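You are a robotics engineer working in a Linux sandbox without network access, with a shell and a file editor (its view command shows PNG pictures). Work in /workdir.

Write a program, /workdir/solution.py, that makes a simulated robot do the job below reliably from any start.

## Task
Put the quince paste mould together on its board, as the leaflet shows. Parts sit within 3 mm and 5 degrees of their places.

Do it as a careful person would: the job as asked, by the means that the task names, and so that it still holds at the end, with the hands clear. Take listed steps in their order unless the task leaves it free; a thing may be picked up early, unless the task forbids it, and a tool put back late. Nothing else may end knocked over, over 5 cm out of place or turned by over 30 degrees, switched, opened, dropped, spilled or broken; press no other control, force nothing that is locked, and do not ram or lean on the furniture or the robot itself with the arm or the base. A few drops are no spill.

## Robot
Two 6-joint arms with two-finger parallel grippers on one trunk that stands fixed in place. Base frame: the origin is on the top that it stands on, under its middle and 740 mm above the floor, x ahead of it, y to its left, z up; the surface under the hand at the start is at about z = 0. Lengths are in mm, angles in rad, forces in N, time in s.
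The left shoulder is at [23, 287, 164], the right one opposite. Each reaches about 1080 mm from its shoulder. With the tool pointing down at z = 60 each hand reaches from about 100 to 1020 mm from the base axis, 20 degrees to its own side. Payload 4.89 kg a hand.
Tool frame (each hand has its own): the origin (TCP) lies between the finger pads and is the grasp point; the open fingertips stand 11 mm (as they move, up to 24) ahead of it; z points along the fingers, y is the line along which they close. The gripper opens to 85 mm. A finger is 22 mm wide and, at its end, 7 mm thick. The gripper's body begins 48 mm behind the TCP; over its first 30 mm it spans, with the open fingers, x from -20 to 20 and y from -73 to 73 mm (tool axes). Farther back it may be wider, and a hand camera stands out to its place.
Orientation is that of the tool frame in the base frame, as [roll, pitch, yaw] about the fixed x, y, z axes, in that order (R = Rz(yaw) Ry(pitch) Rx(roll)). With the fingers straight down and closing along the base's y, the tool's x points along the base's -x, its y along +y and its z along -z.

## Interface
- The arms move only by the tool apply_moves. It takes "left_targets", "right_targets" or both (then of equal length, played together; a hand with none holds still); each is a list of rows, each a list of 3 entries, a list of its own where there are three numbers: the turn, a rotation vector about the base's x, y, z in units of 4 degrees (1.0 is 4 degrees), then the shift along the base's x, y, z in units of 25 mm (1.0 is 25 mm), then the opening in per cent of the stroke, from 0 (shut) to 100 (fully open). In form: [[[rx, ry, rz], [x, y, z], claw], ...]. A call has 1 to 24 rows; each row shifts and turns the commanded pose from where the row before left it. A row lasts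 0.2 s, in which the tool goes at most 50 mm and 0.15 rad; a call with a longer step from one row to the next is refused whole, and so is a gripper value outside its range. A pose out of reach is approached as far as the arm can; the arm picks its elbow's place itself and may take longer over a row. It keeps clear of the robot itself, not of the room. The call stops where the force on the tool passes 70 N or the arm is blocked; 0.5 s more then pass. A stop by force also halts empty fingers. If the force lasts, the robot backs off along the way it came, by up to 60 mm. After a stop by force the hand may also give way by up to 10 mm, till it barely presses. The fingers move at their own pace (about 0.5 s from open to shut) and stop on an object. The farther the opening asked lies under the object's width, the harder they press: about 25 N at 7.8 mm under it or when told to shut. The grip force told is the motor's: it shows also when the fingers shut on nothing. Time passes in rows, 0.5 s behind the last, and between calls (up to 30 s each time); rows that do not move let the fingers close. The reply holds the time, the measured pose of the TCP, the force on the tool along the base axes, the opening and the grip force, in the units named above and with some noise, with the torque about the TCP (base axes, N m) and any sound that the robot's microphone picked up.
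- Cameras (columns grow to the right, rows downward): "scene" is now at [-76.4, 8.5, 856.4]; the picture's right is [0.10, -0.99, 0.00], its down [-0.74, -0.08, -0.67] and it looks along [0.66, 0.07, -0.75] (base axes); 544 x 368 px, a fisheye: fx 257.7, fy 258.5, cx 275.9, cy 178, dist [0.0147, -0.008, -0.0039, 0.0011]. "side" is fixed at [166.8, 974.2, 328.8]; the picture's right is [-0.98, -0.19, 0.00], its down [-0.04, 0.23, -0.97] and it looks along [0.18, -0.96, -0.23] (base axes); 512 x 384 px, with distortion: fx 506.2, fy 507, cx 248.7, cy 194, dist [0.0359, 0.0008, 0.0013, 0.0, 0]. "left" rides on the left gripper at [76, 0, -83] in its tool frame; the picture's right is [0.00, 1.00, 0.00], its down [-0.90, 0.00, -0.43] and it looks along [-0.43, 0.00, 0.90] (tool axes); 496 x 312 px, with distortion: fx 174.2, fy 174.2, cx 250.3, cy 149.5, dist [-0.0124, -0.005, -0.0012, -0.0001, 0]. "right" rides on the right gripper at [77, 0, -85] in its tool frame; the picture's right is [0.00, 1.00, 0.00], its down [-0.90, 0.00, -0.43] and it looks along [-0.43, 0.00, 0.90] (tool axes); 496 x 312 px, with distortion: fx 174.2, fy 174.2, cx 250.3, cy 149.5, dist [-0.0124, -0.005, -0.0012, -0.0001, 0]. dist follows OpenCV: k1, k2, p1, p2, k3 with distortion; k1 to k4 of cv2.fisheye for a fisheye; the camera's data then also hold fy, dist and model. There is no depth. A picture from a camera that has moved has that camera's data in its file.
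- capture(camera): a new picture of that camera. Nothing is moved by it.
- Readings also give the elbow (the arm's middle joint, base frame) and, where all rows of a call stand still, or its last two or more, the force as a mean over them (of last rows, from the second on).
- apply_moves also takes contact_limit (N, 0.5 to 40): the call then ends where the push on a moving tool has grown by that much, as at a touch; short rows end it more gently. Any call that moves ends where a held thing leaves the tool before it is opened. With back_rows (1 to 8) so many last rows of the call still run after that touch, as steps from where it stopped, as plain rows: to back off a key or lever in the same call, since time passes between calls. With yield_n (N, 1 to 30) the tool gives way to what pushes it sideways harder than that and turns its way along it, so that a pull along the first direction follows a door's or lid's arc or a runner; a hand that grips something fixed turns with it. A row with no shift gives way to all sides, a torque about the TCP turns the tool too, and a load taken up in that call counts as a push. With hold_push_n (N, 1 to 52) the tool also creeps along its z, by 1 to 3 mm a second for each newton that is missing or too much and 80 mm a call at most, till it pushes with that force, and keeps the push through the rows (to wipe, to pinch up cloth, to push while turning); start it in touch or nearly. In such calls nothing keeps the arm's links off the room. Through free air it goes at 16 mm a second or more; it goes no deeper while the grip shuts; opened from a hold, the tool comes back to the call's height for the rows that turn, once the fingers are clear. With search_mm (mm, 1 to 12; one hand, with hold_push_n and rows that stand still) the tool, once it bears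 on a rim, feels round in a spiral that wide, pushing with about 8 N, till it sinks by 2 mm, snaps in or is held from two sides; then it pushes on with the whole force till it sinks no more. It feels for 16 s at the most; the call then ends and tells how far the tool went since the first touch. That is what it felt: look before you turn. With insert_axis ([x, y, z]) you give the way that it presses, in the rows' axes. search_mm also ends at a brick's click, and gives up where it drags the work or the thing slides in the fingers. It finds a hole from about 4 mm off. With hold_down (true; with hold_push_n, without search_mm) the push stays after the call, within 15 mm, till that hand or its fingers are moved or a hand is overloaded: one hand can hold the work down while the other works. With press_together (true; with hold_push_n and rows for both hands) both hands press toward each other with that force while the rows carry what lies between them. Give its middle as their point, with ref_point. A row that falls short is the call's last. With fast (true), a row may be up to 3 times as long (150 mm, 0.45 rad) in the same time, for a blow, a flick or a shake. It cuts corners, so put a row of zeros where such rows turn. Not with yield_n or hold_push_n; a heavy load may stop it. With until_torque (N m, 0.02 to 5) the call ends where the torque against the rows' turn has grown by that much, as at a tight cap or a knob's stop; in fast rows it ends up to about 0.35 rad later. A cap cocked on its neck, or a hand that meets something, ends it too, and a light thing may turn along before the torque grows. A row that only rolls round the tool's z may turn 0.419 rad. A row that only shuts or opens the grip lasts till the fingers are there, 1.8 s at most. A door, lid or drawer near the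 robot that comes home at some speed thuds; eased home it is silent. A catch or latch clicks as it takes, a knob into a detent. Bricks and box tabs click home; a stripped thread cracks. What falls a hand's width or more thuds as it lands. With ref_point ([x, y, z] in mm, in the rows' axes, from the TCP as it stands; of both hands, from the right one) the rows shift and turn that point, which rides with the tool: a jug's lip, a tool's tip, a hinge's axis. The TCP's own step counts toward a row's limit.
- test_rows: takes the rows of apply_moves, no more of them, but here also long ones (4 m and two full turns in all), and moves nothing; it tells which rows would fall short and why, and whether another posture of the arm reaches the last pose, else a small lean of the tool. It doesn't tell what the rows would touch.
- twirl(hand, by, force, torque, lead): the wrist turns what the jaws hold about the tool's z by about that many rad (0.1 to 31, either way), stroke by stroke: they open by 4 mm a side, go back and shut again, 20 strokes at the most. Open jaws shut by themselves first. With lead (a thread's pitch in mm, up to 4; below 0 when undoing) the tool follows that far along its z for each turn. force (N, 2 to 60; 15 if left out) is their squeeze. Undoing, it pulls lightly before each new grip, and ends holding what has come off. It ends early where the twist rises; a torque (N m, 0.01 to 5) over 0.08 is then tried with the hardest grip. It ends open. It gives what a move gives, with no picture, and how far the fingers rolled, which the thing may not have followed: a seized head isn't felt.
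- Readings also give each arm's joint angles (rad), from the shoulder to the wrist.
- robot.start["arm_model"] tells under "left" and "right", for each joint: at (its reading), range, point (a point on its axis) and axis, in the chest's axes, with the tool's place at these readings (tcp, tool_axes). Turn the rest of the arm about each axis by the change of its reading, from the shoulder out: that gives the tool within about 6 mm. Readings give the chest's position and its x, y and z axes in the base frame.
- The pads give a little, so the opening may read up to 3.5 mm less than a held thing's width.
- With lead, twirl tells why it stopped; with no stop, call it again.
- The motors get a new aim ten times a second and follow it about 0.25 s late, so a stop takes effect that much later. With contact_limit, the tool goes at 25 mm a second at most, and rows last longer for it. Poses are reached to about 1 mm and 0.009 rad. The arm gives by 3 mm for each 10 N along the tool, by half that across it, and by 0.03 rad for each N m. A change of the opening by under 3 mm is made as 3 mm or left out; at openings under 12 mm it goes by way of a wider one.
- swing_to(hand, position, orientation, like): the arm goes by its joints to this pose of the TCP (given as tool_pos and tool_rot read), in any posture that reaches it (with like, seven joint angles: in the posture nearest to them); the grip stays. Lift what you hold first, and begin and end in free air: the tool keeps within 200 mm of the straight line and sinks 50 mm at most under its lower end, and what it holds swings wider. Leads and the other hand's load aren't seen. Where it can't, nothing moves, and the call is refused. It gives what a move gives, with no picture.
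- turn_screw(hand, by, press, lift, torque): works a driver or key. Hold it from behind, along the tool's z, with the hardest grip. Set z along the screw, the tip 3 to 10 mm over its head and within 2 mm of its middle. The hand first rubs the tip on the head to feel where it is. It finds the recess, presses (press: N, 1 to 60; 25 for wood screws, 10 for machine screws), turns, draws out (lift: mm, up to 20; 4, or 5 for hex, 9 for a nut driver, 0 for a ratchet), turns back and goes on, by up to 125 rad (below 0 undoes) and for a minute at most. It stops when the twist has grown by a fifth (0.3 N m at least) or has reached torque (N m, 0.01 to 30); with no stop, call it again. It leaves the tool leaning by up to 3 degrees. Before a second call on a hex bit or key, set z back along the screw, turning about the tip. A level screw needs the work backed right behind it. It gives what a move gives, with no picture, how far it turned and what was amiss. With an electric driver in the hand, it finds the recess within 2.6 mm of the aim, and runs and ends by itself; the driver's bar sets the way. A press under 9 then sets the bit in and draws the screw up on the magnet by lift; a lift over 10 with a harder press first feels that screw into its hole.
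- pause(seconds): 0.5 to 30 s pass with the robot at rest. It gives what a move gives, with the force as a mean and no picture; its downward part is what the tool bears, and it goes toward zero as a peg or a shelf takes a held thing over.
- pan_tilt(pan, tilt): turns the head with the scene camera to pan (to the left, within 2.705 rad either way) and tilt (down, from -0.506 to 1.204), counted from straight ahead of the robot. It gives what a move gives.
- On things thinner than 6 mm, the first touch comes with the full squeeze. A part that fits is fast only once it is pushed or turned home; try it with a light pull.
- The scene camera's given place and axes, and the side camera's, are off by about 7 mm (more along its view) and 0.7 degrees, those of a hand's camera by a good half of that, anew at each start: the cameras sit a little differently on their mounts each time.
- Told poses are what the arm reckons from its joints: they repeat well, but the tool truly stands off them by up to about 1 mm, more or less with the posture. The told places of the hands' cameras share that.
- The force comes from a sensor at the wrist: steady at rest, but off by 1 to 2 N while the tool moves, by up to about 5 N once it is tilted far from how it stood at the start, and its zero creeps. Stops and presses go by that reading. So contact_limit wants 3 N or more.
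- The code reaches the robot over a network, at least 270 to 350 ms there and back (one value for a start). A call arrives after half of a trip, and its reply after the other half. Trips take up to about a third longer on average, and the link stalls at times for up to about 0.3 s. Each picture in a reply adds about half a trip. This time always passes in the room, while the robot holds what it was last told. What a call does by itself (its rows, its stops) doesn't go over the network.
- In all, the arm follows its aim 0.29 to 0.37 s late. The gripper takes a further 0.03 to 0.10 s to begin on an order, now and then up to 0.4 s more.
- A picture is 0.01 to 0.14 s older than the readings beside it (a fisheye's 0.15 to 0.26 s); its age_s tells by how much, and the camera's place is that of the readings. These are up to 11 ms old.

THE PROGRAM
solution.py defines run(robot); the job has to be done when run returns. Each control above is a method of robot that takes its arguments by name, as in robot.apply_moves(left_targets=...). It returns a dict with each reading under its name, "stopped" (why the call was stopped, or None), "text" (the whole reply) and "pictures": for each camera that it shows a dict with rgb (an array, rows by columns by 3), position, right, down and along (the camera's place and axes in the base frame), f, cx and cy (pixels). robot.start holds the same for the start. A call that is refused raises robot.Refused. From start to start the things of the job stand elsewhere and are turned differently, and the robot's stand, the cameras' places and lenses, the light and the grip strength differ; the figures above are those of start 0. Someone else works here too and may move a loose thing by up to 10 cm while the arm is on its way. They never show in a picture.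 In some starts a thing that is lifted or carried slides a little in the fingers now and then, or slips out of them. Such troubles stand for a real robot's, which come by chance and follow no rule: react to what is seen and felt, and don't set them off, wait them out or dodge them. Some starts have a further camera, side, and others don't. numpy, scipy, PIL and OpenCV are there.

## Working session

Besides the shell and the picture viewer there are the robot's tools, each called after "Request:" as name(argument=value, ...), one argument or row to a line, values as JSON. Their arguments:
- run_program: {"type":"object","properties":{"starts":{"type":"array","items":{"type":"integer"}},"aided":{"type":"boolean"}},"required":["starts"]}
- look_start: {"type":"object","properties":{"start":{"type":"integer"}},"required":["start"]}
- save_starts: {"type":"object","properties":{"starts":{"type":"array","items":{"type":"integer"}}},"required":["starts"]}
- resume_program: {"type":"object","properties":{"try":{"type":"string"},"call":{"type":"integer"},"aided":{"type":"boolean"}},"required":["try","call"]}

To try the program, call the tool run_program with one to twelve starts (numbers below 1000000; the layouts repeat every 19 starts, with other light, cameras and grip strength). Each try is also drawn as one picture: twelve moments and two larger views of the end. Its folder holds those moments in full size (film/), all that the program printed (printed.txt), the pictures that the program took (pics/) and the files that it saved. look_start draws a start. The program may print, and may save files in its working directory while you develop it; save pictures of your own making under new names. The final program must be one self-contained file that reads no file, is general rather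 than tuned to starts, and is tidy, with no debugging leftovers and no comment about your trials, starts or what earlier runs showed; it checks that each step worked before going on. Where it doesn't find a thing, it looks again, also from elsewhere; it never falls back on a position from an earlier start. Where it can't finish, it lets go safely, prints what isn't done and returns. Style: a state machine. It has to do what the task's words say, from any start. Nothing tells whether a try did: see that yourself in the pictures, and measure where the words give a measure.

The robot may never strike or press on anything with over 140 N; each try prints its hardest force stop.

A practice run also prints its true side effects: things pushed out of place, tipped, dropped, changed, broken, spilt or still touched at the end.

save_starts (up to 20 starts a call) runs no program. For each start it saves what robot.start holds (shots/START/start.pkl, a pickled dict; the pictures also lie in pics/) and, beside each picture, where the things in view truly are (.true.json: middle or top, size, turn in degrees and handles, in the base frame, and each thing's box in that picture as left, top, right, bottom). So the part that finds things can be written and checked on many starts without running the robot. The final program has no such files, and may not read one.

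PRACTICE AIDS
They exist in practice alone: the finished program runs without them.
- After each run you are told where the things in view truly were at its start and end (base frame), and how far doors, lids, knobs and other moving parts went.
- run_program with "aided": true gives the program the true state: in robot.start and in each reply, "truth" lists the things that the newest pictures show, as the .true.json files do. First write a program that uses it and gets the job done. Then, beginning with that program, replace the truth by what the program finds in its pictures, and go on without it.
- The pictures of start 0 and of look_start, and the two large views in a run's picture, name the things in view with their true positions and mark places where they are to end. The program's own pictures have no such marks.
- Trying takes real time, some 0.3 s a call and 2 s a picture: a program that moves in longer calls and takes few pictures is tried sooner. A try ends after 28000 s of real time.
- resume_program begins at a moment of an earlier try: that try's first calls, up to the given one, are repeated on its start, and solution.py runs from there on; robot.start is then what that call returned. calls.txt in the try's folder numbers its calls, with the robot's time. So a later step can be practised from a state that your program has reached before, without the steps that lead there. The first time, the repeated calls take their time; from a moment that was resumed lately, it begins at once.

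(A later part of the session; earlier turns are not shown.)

View /workdir/v/a.png

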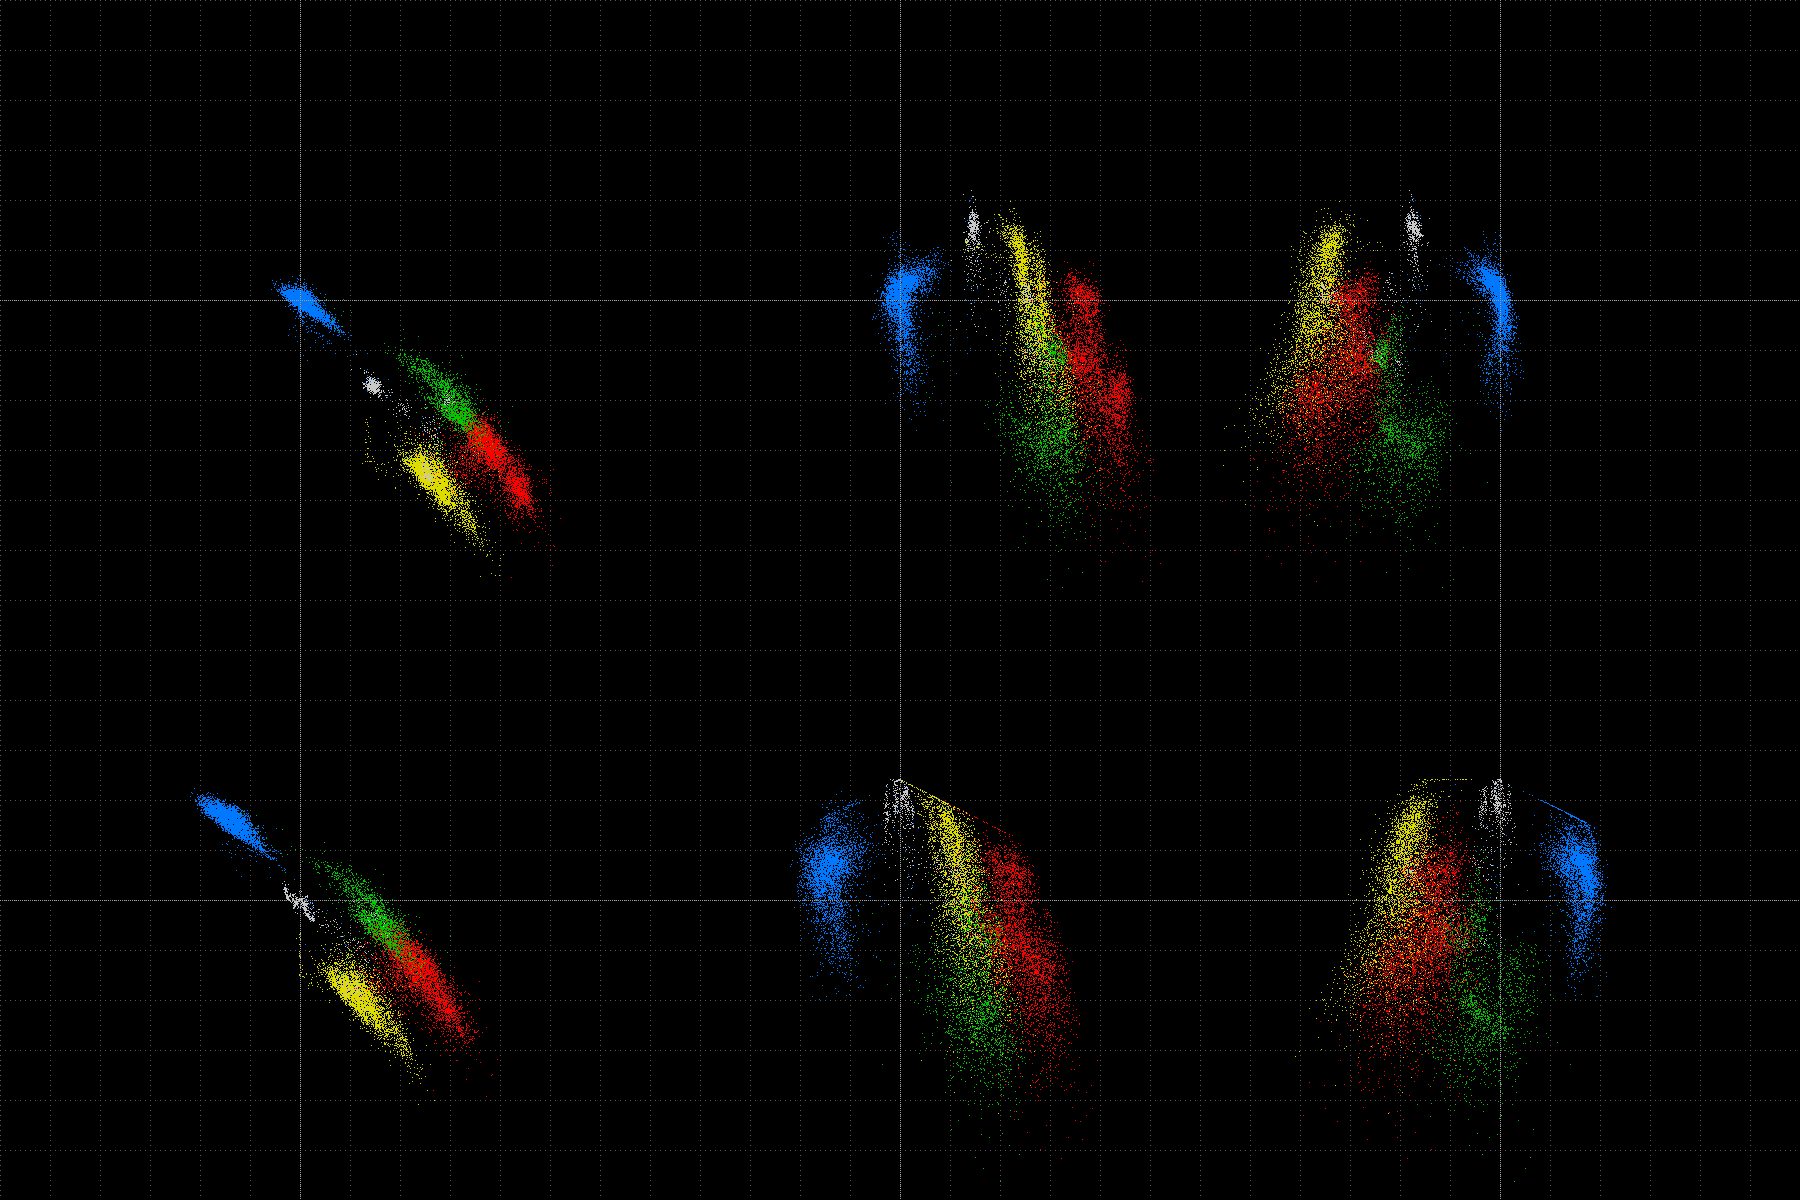

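```bash
cd /workdir; ls; ls dev; wc -l dev/*.py; cat dev/m0_head.py dev/m1_geom.py dev/m2_parts.py
```

```text
dev
pics
runs
shots
solution.py
start0
v
a2_parts.py
a6_job.py
caps.py
cols.pkl
layouts.json
m0_head.py
m1_geom.py
m2_parts.py
m3_vision.py
m4_arm.py
m5_plan.py
meas.py
mont.py
mounts.pkl
mounts.py
old
shapefit.py
t1.py
t2.py
t3.py
t4.py
t5.py
t6.py
vt.py
   27 dev/a2_parts.py
  164 dev/a6_job.py
   20 dev/caps.py
    6 dev/m0_head.py
   53 dev/m1_geom.py
  104 dev/m2_parts.py
  152 dev/m3_vision.py
  134 dev/m4_arm.py
   72 dev/m5_plan.py
   19 dev/meas.py
   16 dev/mont.py
   13 dev/mounts.py
   55 dev/shapefit.py
    7 dev/t1.py
   17 dev/t2.py
   20 dev/t3.py
    8 dev/t4.py
   21 dev/t5.py
   34 dev/t6.py
   38 dev/vt.py
  980 total
import itertools
from dataclasses import dataclass

import cv2
import numpy as np
from scipy.spatial.transform import Rotation


# ---------------------------------------------------------------- geometry

def wrap(angle):
    return (angle + np.pi) % (2 * np.pi) - np.pi


def turn(vector):
    return Rotation.from_rotvec(vector).as_matrix()


def turn_of(matrix):
    return Rotation.from_matrix(matrix).as_rotvec()


def frame(position=(0, 0, 0), rotation=None):
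    pose = np.eye(4)
    pose[:3, 3] = position
    if rotation is not None:
        pose[:3, :3] = rotation
    return pose


def upright(x, y, z, yaw):
    return frame((x, y, z), turn([0, 0, yaw]))


def yaw_of(pose):
    return np.arctan2(pose[1, 0], pose[0, 0])


def apply(pose, points):
    return points @ pose[:3, :3].T + pose[:3, 3]


def raised(pose, by):
    return frame((0, 0, by)) @ pose


def at_height(pose, z):
    return raised(pose, z - pose[2, 3])


def gap_between(a, b):
    """Distance and angle from one pose to another."""
    return (np.linalg.norm(a[:3, 3] - b[:3, 3]),
            np.linalg.norm(turn_of(a[:3, :3].T @ b[:3, :3])))


inverse = np.linalg.inv
HALF_TURN = upright(0, 0, 0, np.pi)
FINGERS_DOWN = frame(rotation=np.diag([-1.0, 1.0, -1.0]))


# ---------------------------------------------------------------- the kit

def block(x, y, z, rounding=1.0):
    """A box. A single number stands for a span centred on zero; the rounding may differ
    between the edges along x, y and z."""
    spans = [(-span / 2, span / 2) if np.isscalar(span) else span for span in (x, y, z)]
    return np.r_[np.min(spans, axis=1), np.max(spans, axis=1), np.ones(3) * rounding]


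def pair(middle, width):
    return [(sign * middle - width / 2, sign * middle + width / 2) for sign in (1, -1)]


def between(*ends):
    return list(zip(ends[::2], ends[1::2]))


class Shape:
    """A union of rounded boxes, with sample points on its edges and faces."""

    def __init__(self, *groups):
        rows = [(wood, box) for wood, boxes in groups for box in boxes]
        self.woods = np.array([wood for wood, _ in rows])
        self.boxes = np.array([box for _, box in rows])
        self.low, self.high = self.boxes[:, :3], self.boxes[:, 3:6]
        self.middle = (self.low.min(0) + self.high.max(0)) / 2
        self.size = self.high.max(0) - self.low.min(0)
        self.edges = self.sample_edges()
        self.faces = self.sample_faces()

    def contains(self, points):
        return ((points[:, None] > self.low) & (points[:, None] < self.high)).all(-1).any(-1)

    def sample_edges(self):
        """Rows of: point, direction, the normals of both faces, rounding, length."""
        axes, rows = np.eye(3), []
        for box in self.boxes:
            middle, half = (box[:3] + box[3:6]) / 2, (box[3:6] - box[:3]) / 2
            for k, i, j in itertools.product(range(3), (1, -1), (1, -1)):
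                along, a, b = axes[k], i * axes[k - 2], j * axes[k - 1]
                spacing = np.clip(half[k] / 4, 1.5, 6)
                count = int((2 * half[k] - 1.5) / spacing)
                steps = (np.arange(count) - (count - 1) / 2) * spacing
                points = middle + (a + b) * half + steps[:, None] * along
                filled = sum(self.contains(points + 0.2 * way) for way in (a + b, a - b, b - a))
                rows += [[*point, *along, *a, *b, box[6 + k], spacing] for point in points[filled == 0]]
        return np.array(rows)

    def sample_faces(self, count=260):
        """Rows of: point, normal, area, wood."""
        axes, rows = np.eye(3), []
        spacing = np.sqrt(2 * self.size @ np.roll(self.size, 1) / count)
        for box, wood in zip(self.boxes, self.woods):
            middle, size = (box[:3] + box[3:6]) / 2, box[3:6] - box[:3]
            for k, sign in itertools.product(range(3), (1, -1)):
                counts = np.where(axes[k], 1, np.maximum(np.round(size / spacing), 1)).astype(int)
                grid = np.array(list(itertools.product(*[(np.arange(n) + 0.5) / n - 0.5 for n in counts])))
                points = middle + (grid + sign * axes[k] / 2) * size
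                area = size.prod() / size[k] / len(points)
                rows += [[*point, *(sign * axes[k]), area, wood]
                         for point in points[~self.contains(points + 0.2 * sign * axes[k])]]
        return np.array(rows)

    def blocks(self, points, eye):
        """Which of the points the shape hides from the eye."""
        ray = eye - points
        ray = np.where(np.abs(ray) < 1e-9, 1e-9, ray)[:, None]
        a, b = (self.low - points[:, None]) / ray, (self.high - points[:, None]) / ray
        enter, leave = np.minimum(a, b).max(-1), np.maximum(a, b).min(-1)
        return ((enter < leave) & (leave > 0) & (enter < 1)).any(-1)


TABLE, PALE, RED, DARK, PAPER = range(5)
SHAPES = dict(
    board=Shape((PALE, [block(300, 136, (0, 20), 6), block(260.5, 67.6, (20, 28), 0.3)]
                 + [block(260.5, y, (20, 34), (2.8, 0, 0)) for y in pair(55.75, 16.2)]
                 + [block(x, 128, (20, 34), (0, 2.8, 0)) for x in pair(137.95, 15.4)])),
    side=Shape((RED, [block(260, 12, (0, 8), 0), block(209.4, (-1.1, 6), (8, 70), (0, 1.2, 0))]
                + [block(x, (-6, -1.1), (8, 70), (0, 2.7, 0.6)) for x in pair(40, 71.4) + pair(94.5, 20.4)]
                + [block(x, 12, (8, 58), 0) for x in pair(112, 14.6)]
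                + [block(x, 12, (8, 70), (0, 1.2, 0)) for x in pair(124.65, 10.7)])),
    wall=Shape((PALE, [block(80, 7.6, (0, 61), (0, 1.3, 0))])),
    bar=Shape((DARK, [block(127.6, 13.8, (12, 42), 0.6), block(69, 13.8, (0, 12), 0.6)]
               + [block(x, 13.8, (0, 12), 0.6) for x in pair(55.9, 15.8)])),
    lid=Shape((PALE, [block(175.8, 94.8, (6, 14), 0.4)] + [block(x, 69, (0, 6)) for x in pair(40, 69)]),
              (RED, [block(56, 16, (14, 38), 1.5)])),
    long_rack=Shape((PALE, [block(200, 104, (0, 12)), block(200, 50, (12, 26))]
                     + [block(200, y, (12, 26)) for y in pair(45.5, 13)])),
    short_rack=Shape((PALE, [block(70, 140, (0, 12))]
                      + [block(70, y, (12, 26)) for y in pair(25, 40) + pair(62.5, 15)])),
    leaflet=Shape((PAPER, [block(420, 4, (0, 297))])))
LEAFLET_LEAN = np.radians(27)


@dataclass(eq=False)
class Thing:
    kind: str
    pose: np.ndarray

    @property
    def shape(self):
        return SHAPES[self.kind]
```

```bash
cd /workdir; cat dev/m3_vision.py dev/vt.py dev/caps.py dev/shapefit.py
```

```text
# ---------------------------------------------------------------- seeing

def finger_tips(opening):
    """How far the fingertips stand ahead of the TCP."""
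    return np.sqrt(57.15 ** 2 - (opening / 2 - 5.1) ** 2) - 32.7


def nudged(pose, step):
    """A pose shifted and turned by six numbers in its own axes."""
    return pose @ frame(step[:3], turn(step[3:]))


class View:
    """A picture with its camera."""

    def __init__(self, picture, mount=np.eye(4), tool=None, opening=None):
        self.rgb = picture['rgb'].astype(np.float32)
        self.lens = {key: picture.get(key) for key in ('f', 'fy', 'cx', 'cy', 'dist', 'model')}
        axes = np.array([picture['right'], picture['down'], picture['along']]).T
        self.told = frame(picture['position'], Rotation.from_matrix(axes).as_matrix())
        self.pose = self.told @ mount
        self.open = np.pad(np.ones(np.array(self.rgb.shape[:2]) - 6, np.uint8), 3)
        if tool is not None:
            self.mask_hand(tool, opening)

    @property
    def eye(self):
        return self.pose[:3, 3]

    def project(self, points, pose=None):
        pose = self.pose if pose is None else pose
        local = (points - pose[:3, 3]) @ pose[:3, :3]
        depth = np.maximum(local[..., 2], 1.0)
        x, y = local[..., 0] / depth, local[..., 1] / depth
        lens, r2 = self.lens, x * x + y * y
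        if lens['model'] == 'fisheye':
            radius = np.sqrt(r2) + 1e-9
            angle = np.arctan(radius)
            scale = angle * np.polyval([*lens['dist'][::-1], 1], angle ** 2) / radius
            x, y = x * scale, y * scale
        else:
            k1, k2, p1, p2, k3 = lens['dist']
            scale = np.polyval([k3, k2, k1, 1], np.minimum(r2, 3.5))
            x, y = (x * scale + 2 * p1 * x * y + p2 * (r2 + 2 * x * x),
                    y * scale + 2 * p2 * x * y + p1 * (r2 + 2 * y * y))
        return np.stack([lens['f'] * x + lens['cx'], lens['fy'] * y + lens['cy']], -1)

    def paint(self, canvas, corners, value, margin=0):
        """Fills the outline of a convex body."""
        outline = cv2.convexHull(np.clip(self.project(corners) * 8, -1e5, 1e5).astype(np.int32))
        cv2.fillConvexPoly(canvas, outline, value, shift=3)
        if margin:
            cv2.polylines(canvas, [outline], True, value, 2 * margin, shift=3)

    def mask_hand(self, tool, opening):
        half, tips = opening / 2, finger_tips(opening)
        pieces = [(11, [(half, tips), (half + 7, tips), (half + 13, tips - 7), (half + 13, tips - 40), (half, tips - 40)]),
                  (19, [(half + 2, tips - 41), (half + 13, tips - 41), (18, -72), (5, -72)]),
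                  (14, [(half + 8, tips - 42), (half + 33, tips - 46), (72, tips - 85), (30, -72)]),
                  (12, [(0, -49), (28, -49), (42, -75), (0, -75)])]
        for (depth, outline), sign in itertools.product(pieces, (1, -1)):
            corners = np.array([(x, sign * y, z) for y, z in outline for x in (-depth, depth)])
            self.paint(self.open, apply(tool, corners), 0, margin=3)

    @staticmethod
    def sample(image, pixels, method=cv2.INTER_LINEAR):
        flat = pixels.reshape(len(pixels), -1, 2).astype(np.float32)
        return cv2.remap(image, flat, None, method).reshape(pixels.shape[:-1] + image.shape[2:])

    def shows(self, points, things):
        """Which of the points are in the picture, hidden neither by the hand nor by the things."""
        shown = self.sample(self.open, self.project(points), cv2.INTER_NEAREST) > 0
        for thing in things:
            into = inverse(thing.pose)
            shown[shown] = ~thing.shape.blocks(apply(into, points[shown]), apply(into, self.eye))
        return shown

    def outline(self, thing, others):
        """The thing's visible edges: points in its own frame, normals in the picture, edge rows."""
        edges = thing.shape.edges
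        corner, along, a, b, rounding = np.split(edges[:, :13], (3, 6, 9, 12), axis=1)
        ray = apply(inverse(thing.pose), self.eye) - corner
        across = np.cross(along, ray)
        across /= np.linalg.norm(across, axis=1, keepdims=True)
        facing = np.stack([(a * ray).sum(1), (b * ray).sum(1)]) / np.linalg.norm(ray, axis=1)
        rim = (facing.max(0) > 0) & (facing.min(0) < 0.02)
        crease = facing.min(0) > 0.2
        across *= np.sign((across * (a + b)).sum(1, keepdims=True))
        points = corner + rounding * (np.where(rim[:, None], across, (a + b) / np.sqrt(2)) - a - b)
        ahead = self.project(apply(thing.pose, points + along)) - self.project(apply(thing.pose, points))
        out = self.project(apply(thing.pose, points + across)) - self.project(apply(thing.pose, points))
        normals = ahead[:, ::-1] * (1, -1)
        stretch = np.linalg.norm(ahead, axis=1) + 1e-9
        normals *= (np.sign((normals * out).sum(1)) / stretch)[:, None]
        weights = np.minimum(stretch * edges[:, 13] / 3, 1) * np.where(rim, 1, 0.1)
        keep = (rim | crease) & self.shows(apply(thing.pose, corner + 0.3 * (a + b)), [thing, *others])
        return points[keep], normals[keep], weights[keep], edges[keep]

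    def find_edges(self, pixels, normals, reach):
        """The nearest strong edge along each normal: its offset in pixels and its strength."""
        offsets = np.arange(-reach - 1.5, reach + 1.6, 0.5)
        tangents = normals[:, ::-1] * (1, -1)
        grid = (pixels[:, None, None] + offsets[:, None, None] * normals[:, None, None]
                + np.array([-1.5, 0, 1.5])[:, None] * tangents[:, None, None])
        profile = self.sample(self.rgb, grid, cv2.INTER_CUBIC).mean(2)
        slope = np.linalg.norm(profile[:, 3:] - profile[:, :-3], axis=-1)
        places = offsets[:-3] + 0.75
        left, middle, right = slope[:, :-2], slope[:, 1:-1], slope[:, 2:]
        merit = middle * ((middle >= left) & (middle > right)) * np.exp(-(places[1:-1] / reach) ** 2)
        rows, best = np.arange(len(pixels)), merit.argmax(1)
        left, middle, right = left[rows, best], middle[rows, best], right[rows, best]
        offset = places[1:-1][best] + 0.25 * (right - left) / np.maximum(2 * middle - left - right, 1e-6)
        brightness = np.linalg.norm(profile[rows, best + 2], axis=-1) + 30
        return offset, np.where(merit[rows, best] > 0, middle / brightness, 0)


def align(thing, views, others, spread, reaches=(4, 3, 2, 2, 1.5), mount_spread=(0,) * 6):
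    """Moves a thing, and with mount_spread the camera on its mount, till its edges lie on those
    in the pictures. Spreads tell how far each of the six numbers of a pose may be off."""
    spread = np.concatenate([spread, mount_spread])
    free = np.flatnonzero(spread)
    start, cameras = thing.pose, [view.pose for view in views]
    state = np.zeros(12)

    def pixels_of(view, camera, points, state):
        return view.project(apply(nudged(start, state[:6]), points), nudged(camera, state[6:]))

    for reach in reaches:
        slopes, offsets, strengths = [], [], []
        for view, camera in zip(views, cameras):
            points, normals, weights, _ = view.outline(thing, others)
            if len(points):
                pixels = pixels_of(view, camera, points, state)
                offset, strength = view.find_edges(pixels, normals, reach)
                moved = [pixels_of(view, camera, points, state + 1e-3 * spread * (np.arange(12) == k)) for k in free]
                slopes.append(((np.array(moved) - pixels) * normals).sum(-1).T * 1e3)
                offsets.append(offset)
                strengths.append(np.clip(strength / 0.25, 0, 1) ** 2 * weights)
        if not slopes:
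            return
        slopes, offsets, strengths = np.vstack(slopes), np.concatenate(offsets), np.concatenate(strengths)
        step = np.zeros(len(free))
        for scale in (reach, reach / 2, reach / 3, reach / 4):
            weights = strengths / (1 + ((offsets - slopes @ step) / scale) ** 2)
            step = np.linalg.solve(slopes.T @ (slopes * weights[:, None]) + np.eye(len(free)),
                                   slopes.T @ (weights * offsets) - state[free] / spread[free])
        state[free] += step * spread[free]
        thing.pose = nudged(start, state[:6])
        for view, camera in zip(views, cameras):
            view.pose = nudged(camera, state[6:])
import sys,os,time
exec(''.join(open('/workdir/dev/'+f).read() for f in ('m0_head.py','m1_geom.py','m2_parts.py','m3_vision.py')),globals())
from caps import *
NAMES={'mould side':'side','cross wall':'wall','dark tie bar':'bar','mould lid':'lid','mould board':'board','leaflet':'leaflet','long rack':'long_rack','short rack':'short_rack'}
def tool(c,h=None):
    h=h or c['cam']; return frame(c[h+'_tool_pos'],Rotation.from_euler('xyz',c[h+'_tool_rot']).as_matrix())
def view(c,mount=np.eye(4)):
    return View(c,mount,tool(c),c[c['cam']+'_width']) if c['cam'] in('left','right') else View(c,mount)
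def truth(c):
    out=[]
    for x in c['truth']:
        if x['name'] in NAMES:
            p=upright(*x['centre'][:2],x['foot_top_z'][0],np.radians(x['yaw']))
            if x['name']=='leaflet': p=p@frame((0,-94,0),turn([-LEAFLET_LEAN,0,0]))
            th=Thing(NAMES[x['name']],p); th.raw=x; out.append(th)
    return out
import json
LAY=json.load(open('/workdir/dev/layouts.json'))
def board_truth(run):
    n=int(run.split('start')[1])%19
    for t in LAY[str(n)]:
        if t[0]=='mould board': return upright(t[1],t[2],0,-np.pi/2)
    return {10:upright(260,50,0,-np.pi/2)}.get(n)
def draw(v,things,sc=2,others=(),flip=True,text='',mask=True,crop=None):
    im=cv2.resize(np.ascontiguousarray(v.rgb[:,:,::-1]).astype(np.uint8),None,fx=sc,fy=sc,interpolation=cv2.INTER_CUBIC)
    im=(255*(im/255.)**.75).astype(np.uint8)
    if mask:
        m=cv2.resize(v.open,None,fx=sc,fy=sc,interpolation=cv2.INTER_NEAREST); im[(m==0)]=im[m==0]//2+np.uint8([0,40,0])
    for t in things:
        o=v.outline(t,[x for x in list(things)+list(others) if x is not t])
        if not len(o[0]): continue
        for p,r in zip((v.project(apply(t.pose,o[0]))+.5)*sc-.5,o[2]): cv2.circle(im,tuple(np.round(p*8).astype(int)),8,(0,255,0) if r>.11 else (255,0,255),-1,cv2.LINE_AA,3)
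    if crop: im=im[crop[1]*sc:crop[3]*sc,crop[0]*sc:crop[2]*sc]
    if flip and v.rgb.shape[1]==496: im=im[::-1,::-1]
    return label(np.ascontiguousarray(im),text)
MS=(4,4,4,.008,.008,.008)
np.set_printoptions(precision=2,suppress=True,linewidth=170)
def six(T): return np.r_[T[:3,3],np.degrees(turn_of(T[:3,:3]))]
import sys,pickle,glob,cv2,numpy as np
def caps(run): 
    for f in sorted(glob.glob(f'/workdir/runs/{run}/cap*.pkl')):
        c=pickle.load(open(f,'rb')); c['id']=run+':'+f[-7:-4]; yield c
def cap(i):
    run,n=i.split(':'); c=pickle.load(open(f'/workdir/runs/{run}/cap{int(n):03d}.pkl','rb')); c['id']=i; return c
def sheet(ims,cols,out='/workdir/v/a.png'):
    h=max(i.shape[0] for i in ims);w=max(i.shape[1] for i in ims); rows=(len(ims)+cols-1)//cols
    W=np.zeros((rows*h,cols*w,3),np.uint8)
    for k,i in enumerate(ims): W[k//cols*h:k//cols*h+i.shape[0],k%cols*w:k%cols*w+i.shape[1]]=i
    cv2.imwrite(out,W)
def label(im,t): cv2.putText(im,t,(5,15),0,0.5,(0,255,255),1); return im
def show(c,sc=1):
    im=c['rgb'][:,:,::-1]
    if c['cam']!='scene': im=im[::-1,::-1]
    return label(cv2.resize(np.ascontiguousarray(im),None,fx=sc,fy=sc,interpolation=cv2.INTER_CUBIC),c['id']+' '+c['tag'])
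if __name__=='__main__':
    if len(sys.argv)==2:
        print(' | '.join(c['id'][-3:]+' '+c['tag'] for c in caps(sys.argv[1])))
    else: sheet([show(cap(i),float(sys.argv[1])) for i in sys.argv[3:]],int(sys.argv[2]))
from vt import *
def shapefit(make,params,sets,iters=4,reach=2,prior=1.0,only_rim=False):
    """sets: list of (pose, views, others, spread, mount_spread)"""
    names=list(params)
    for it in range(iters):
        sh=make(**params); SHAPES['x']=sh
        dB=[(make(**{**params,n:params[n]+1e-3}).boxes-sh.boxes)/1e-3 for n in names]
        H=np.eye(len(names))/prior**2; g=np.zeros(len(names)); res=[]
        for S in sets:
            pose,views,others,spread,ms=S[:5]
            th=Thing('x',pose); align(th,views,others,spread,reaches=(3,2,1.5),mount_spread=ms); S[0]=th.pose
            sp=np.r_[spread,ms]; free=np.flatnonzero(sp); J=[];r=[];w=[]
            for v in views:
                pts,nr,rim,e=v.outline(th,others)
                if not len(pts): continue
                px=v.project(apply(th.pose,pts)); off,st=v.find_edges(px,nr,reach)
                cols=[]
                for k in free:
                    s_=np.zeros(12); s_[k]=1e-3*sp[k]
                    cols.append(((v.project(apply(nudged(th.pose,s_[:6]),pts),nudged(v.pose,s_[6:]))-px)*nr).sum(1)*1e3)
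                a,b=e[:,6:9],e[:,9:12]; inner=e[:,:3]-.1*(a+b)
                bi=((inner[:,None]>sh.low)&(inner[:,None]<sh.high)).all(-1).argmax(1)
                for d in dB:
                    d=d[bi]; mv=np.where(a+b>0,d[:,3:6],0)+np.where(a+b<0,d[:,:3],0)+(d[:,6:9]*e[:,3:6]).sum(1,keepdims=True)*(pts-e[:,:3])/np.maximum(e[:,12:13],1e-6)
                    cols.append(((v.project(apply(th.pose,pts+1e-2*mv))-px)*nr).sum(1)*1e2)
                J.append(np.array(cols).T); r.append(off); w.append(np.clip(st/.25,0,1)**2*rim/(1+(off/.7)**2))
            J=np.vstack(J);r=np.concatenate(r);w=np.concatenate(w); n=len(free)
            A=J.T@(J*w[:,None]); A[:n,:n]+=np.eye(n); y=J.T@(w*r)
            K=A[n:,:n]@np.linalg.inv(A[:n,:n]); H+=A[n:,n:]-K@A[:n,n:]; g+=y[n:]-K@y[:n]; res.append(np.sqrt((w*r*r).sum()/w.sum()))
        d=np.linalg.solve(H,g)
        params={n:params[n]+np.clip(x,-1,1) for n,x in zip(names,d)}
        for n in params:
            if n[0]=='r': params[n]=max(params[n],.1)
        print(round(np.mean(res),3),{n:round(float(x),2) for n,x in params.items()})
    return params
RUNS=['016_start9']+[f'017_start{n}' for n in (20,21,22,23,24,25,26,27,29,30,31)]
def calsets():
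    out={}
    for run in RUNS:
        al=list(caps(run))
        for h in ('left','right'):
            cs=[c for c in al if c['tag']=='cal' and c['cam']==h]
            if cs: out[run,h]=(cs,[t for t in truth(al[0]) if t.kind in('bar',)])
    return out
import pickle
def mview(c):
    M=pickle.load(open('/workdir/dev/mounts.pkl','rb')); return view(c,M[c['id'].split(':')[0],c['cam']][0])
def nearest(ts,kind,p): return min([t for t in ts if t.kind==kind],key=lambda t:np.linalg.norm(t.pose[:2,3]-p[:2]))
def picksets(kind):
    for run in RUNS:
        al=list(caps(run))
        for i,c in enumerate(al):
            if c['tag']=='look '+kind and i+1<len(al) and al[i+1]['tag']=='near '+kind:
                ts=truth(c); t=nearest(ts,kind,tool(c)[:3,3])
                yield run,t,[mview(c),mview(al[i+1])],[o for o in ts if o is not t and o.kind!='leaflet']
```

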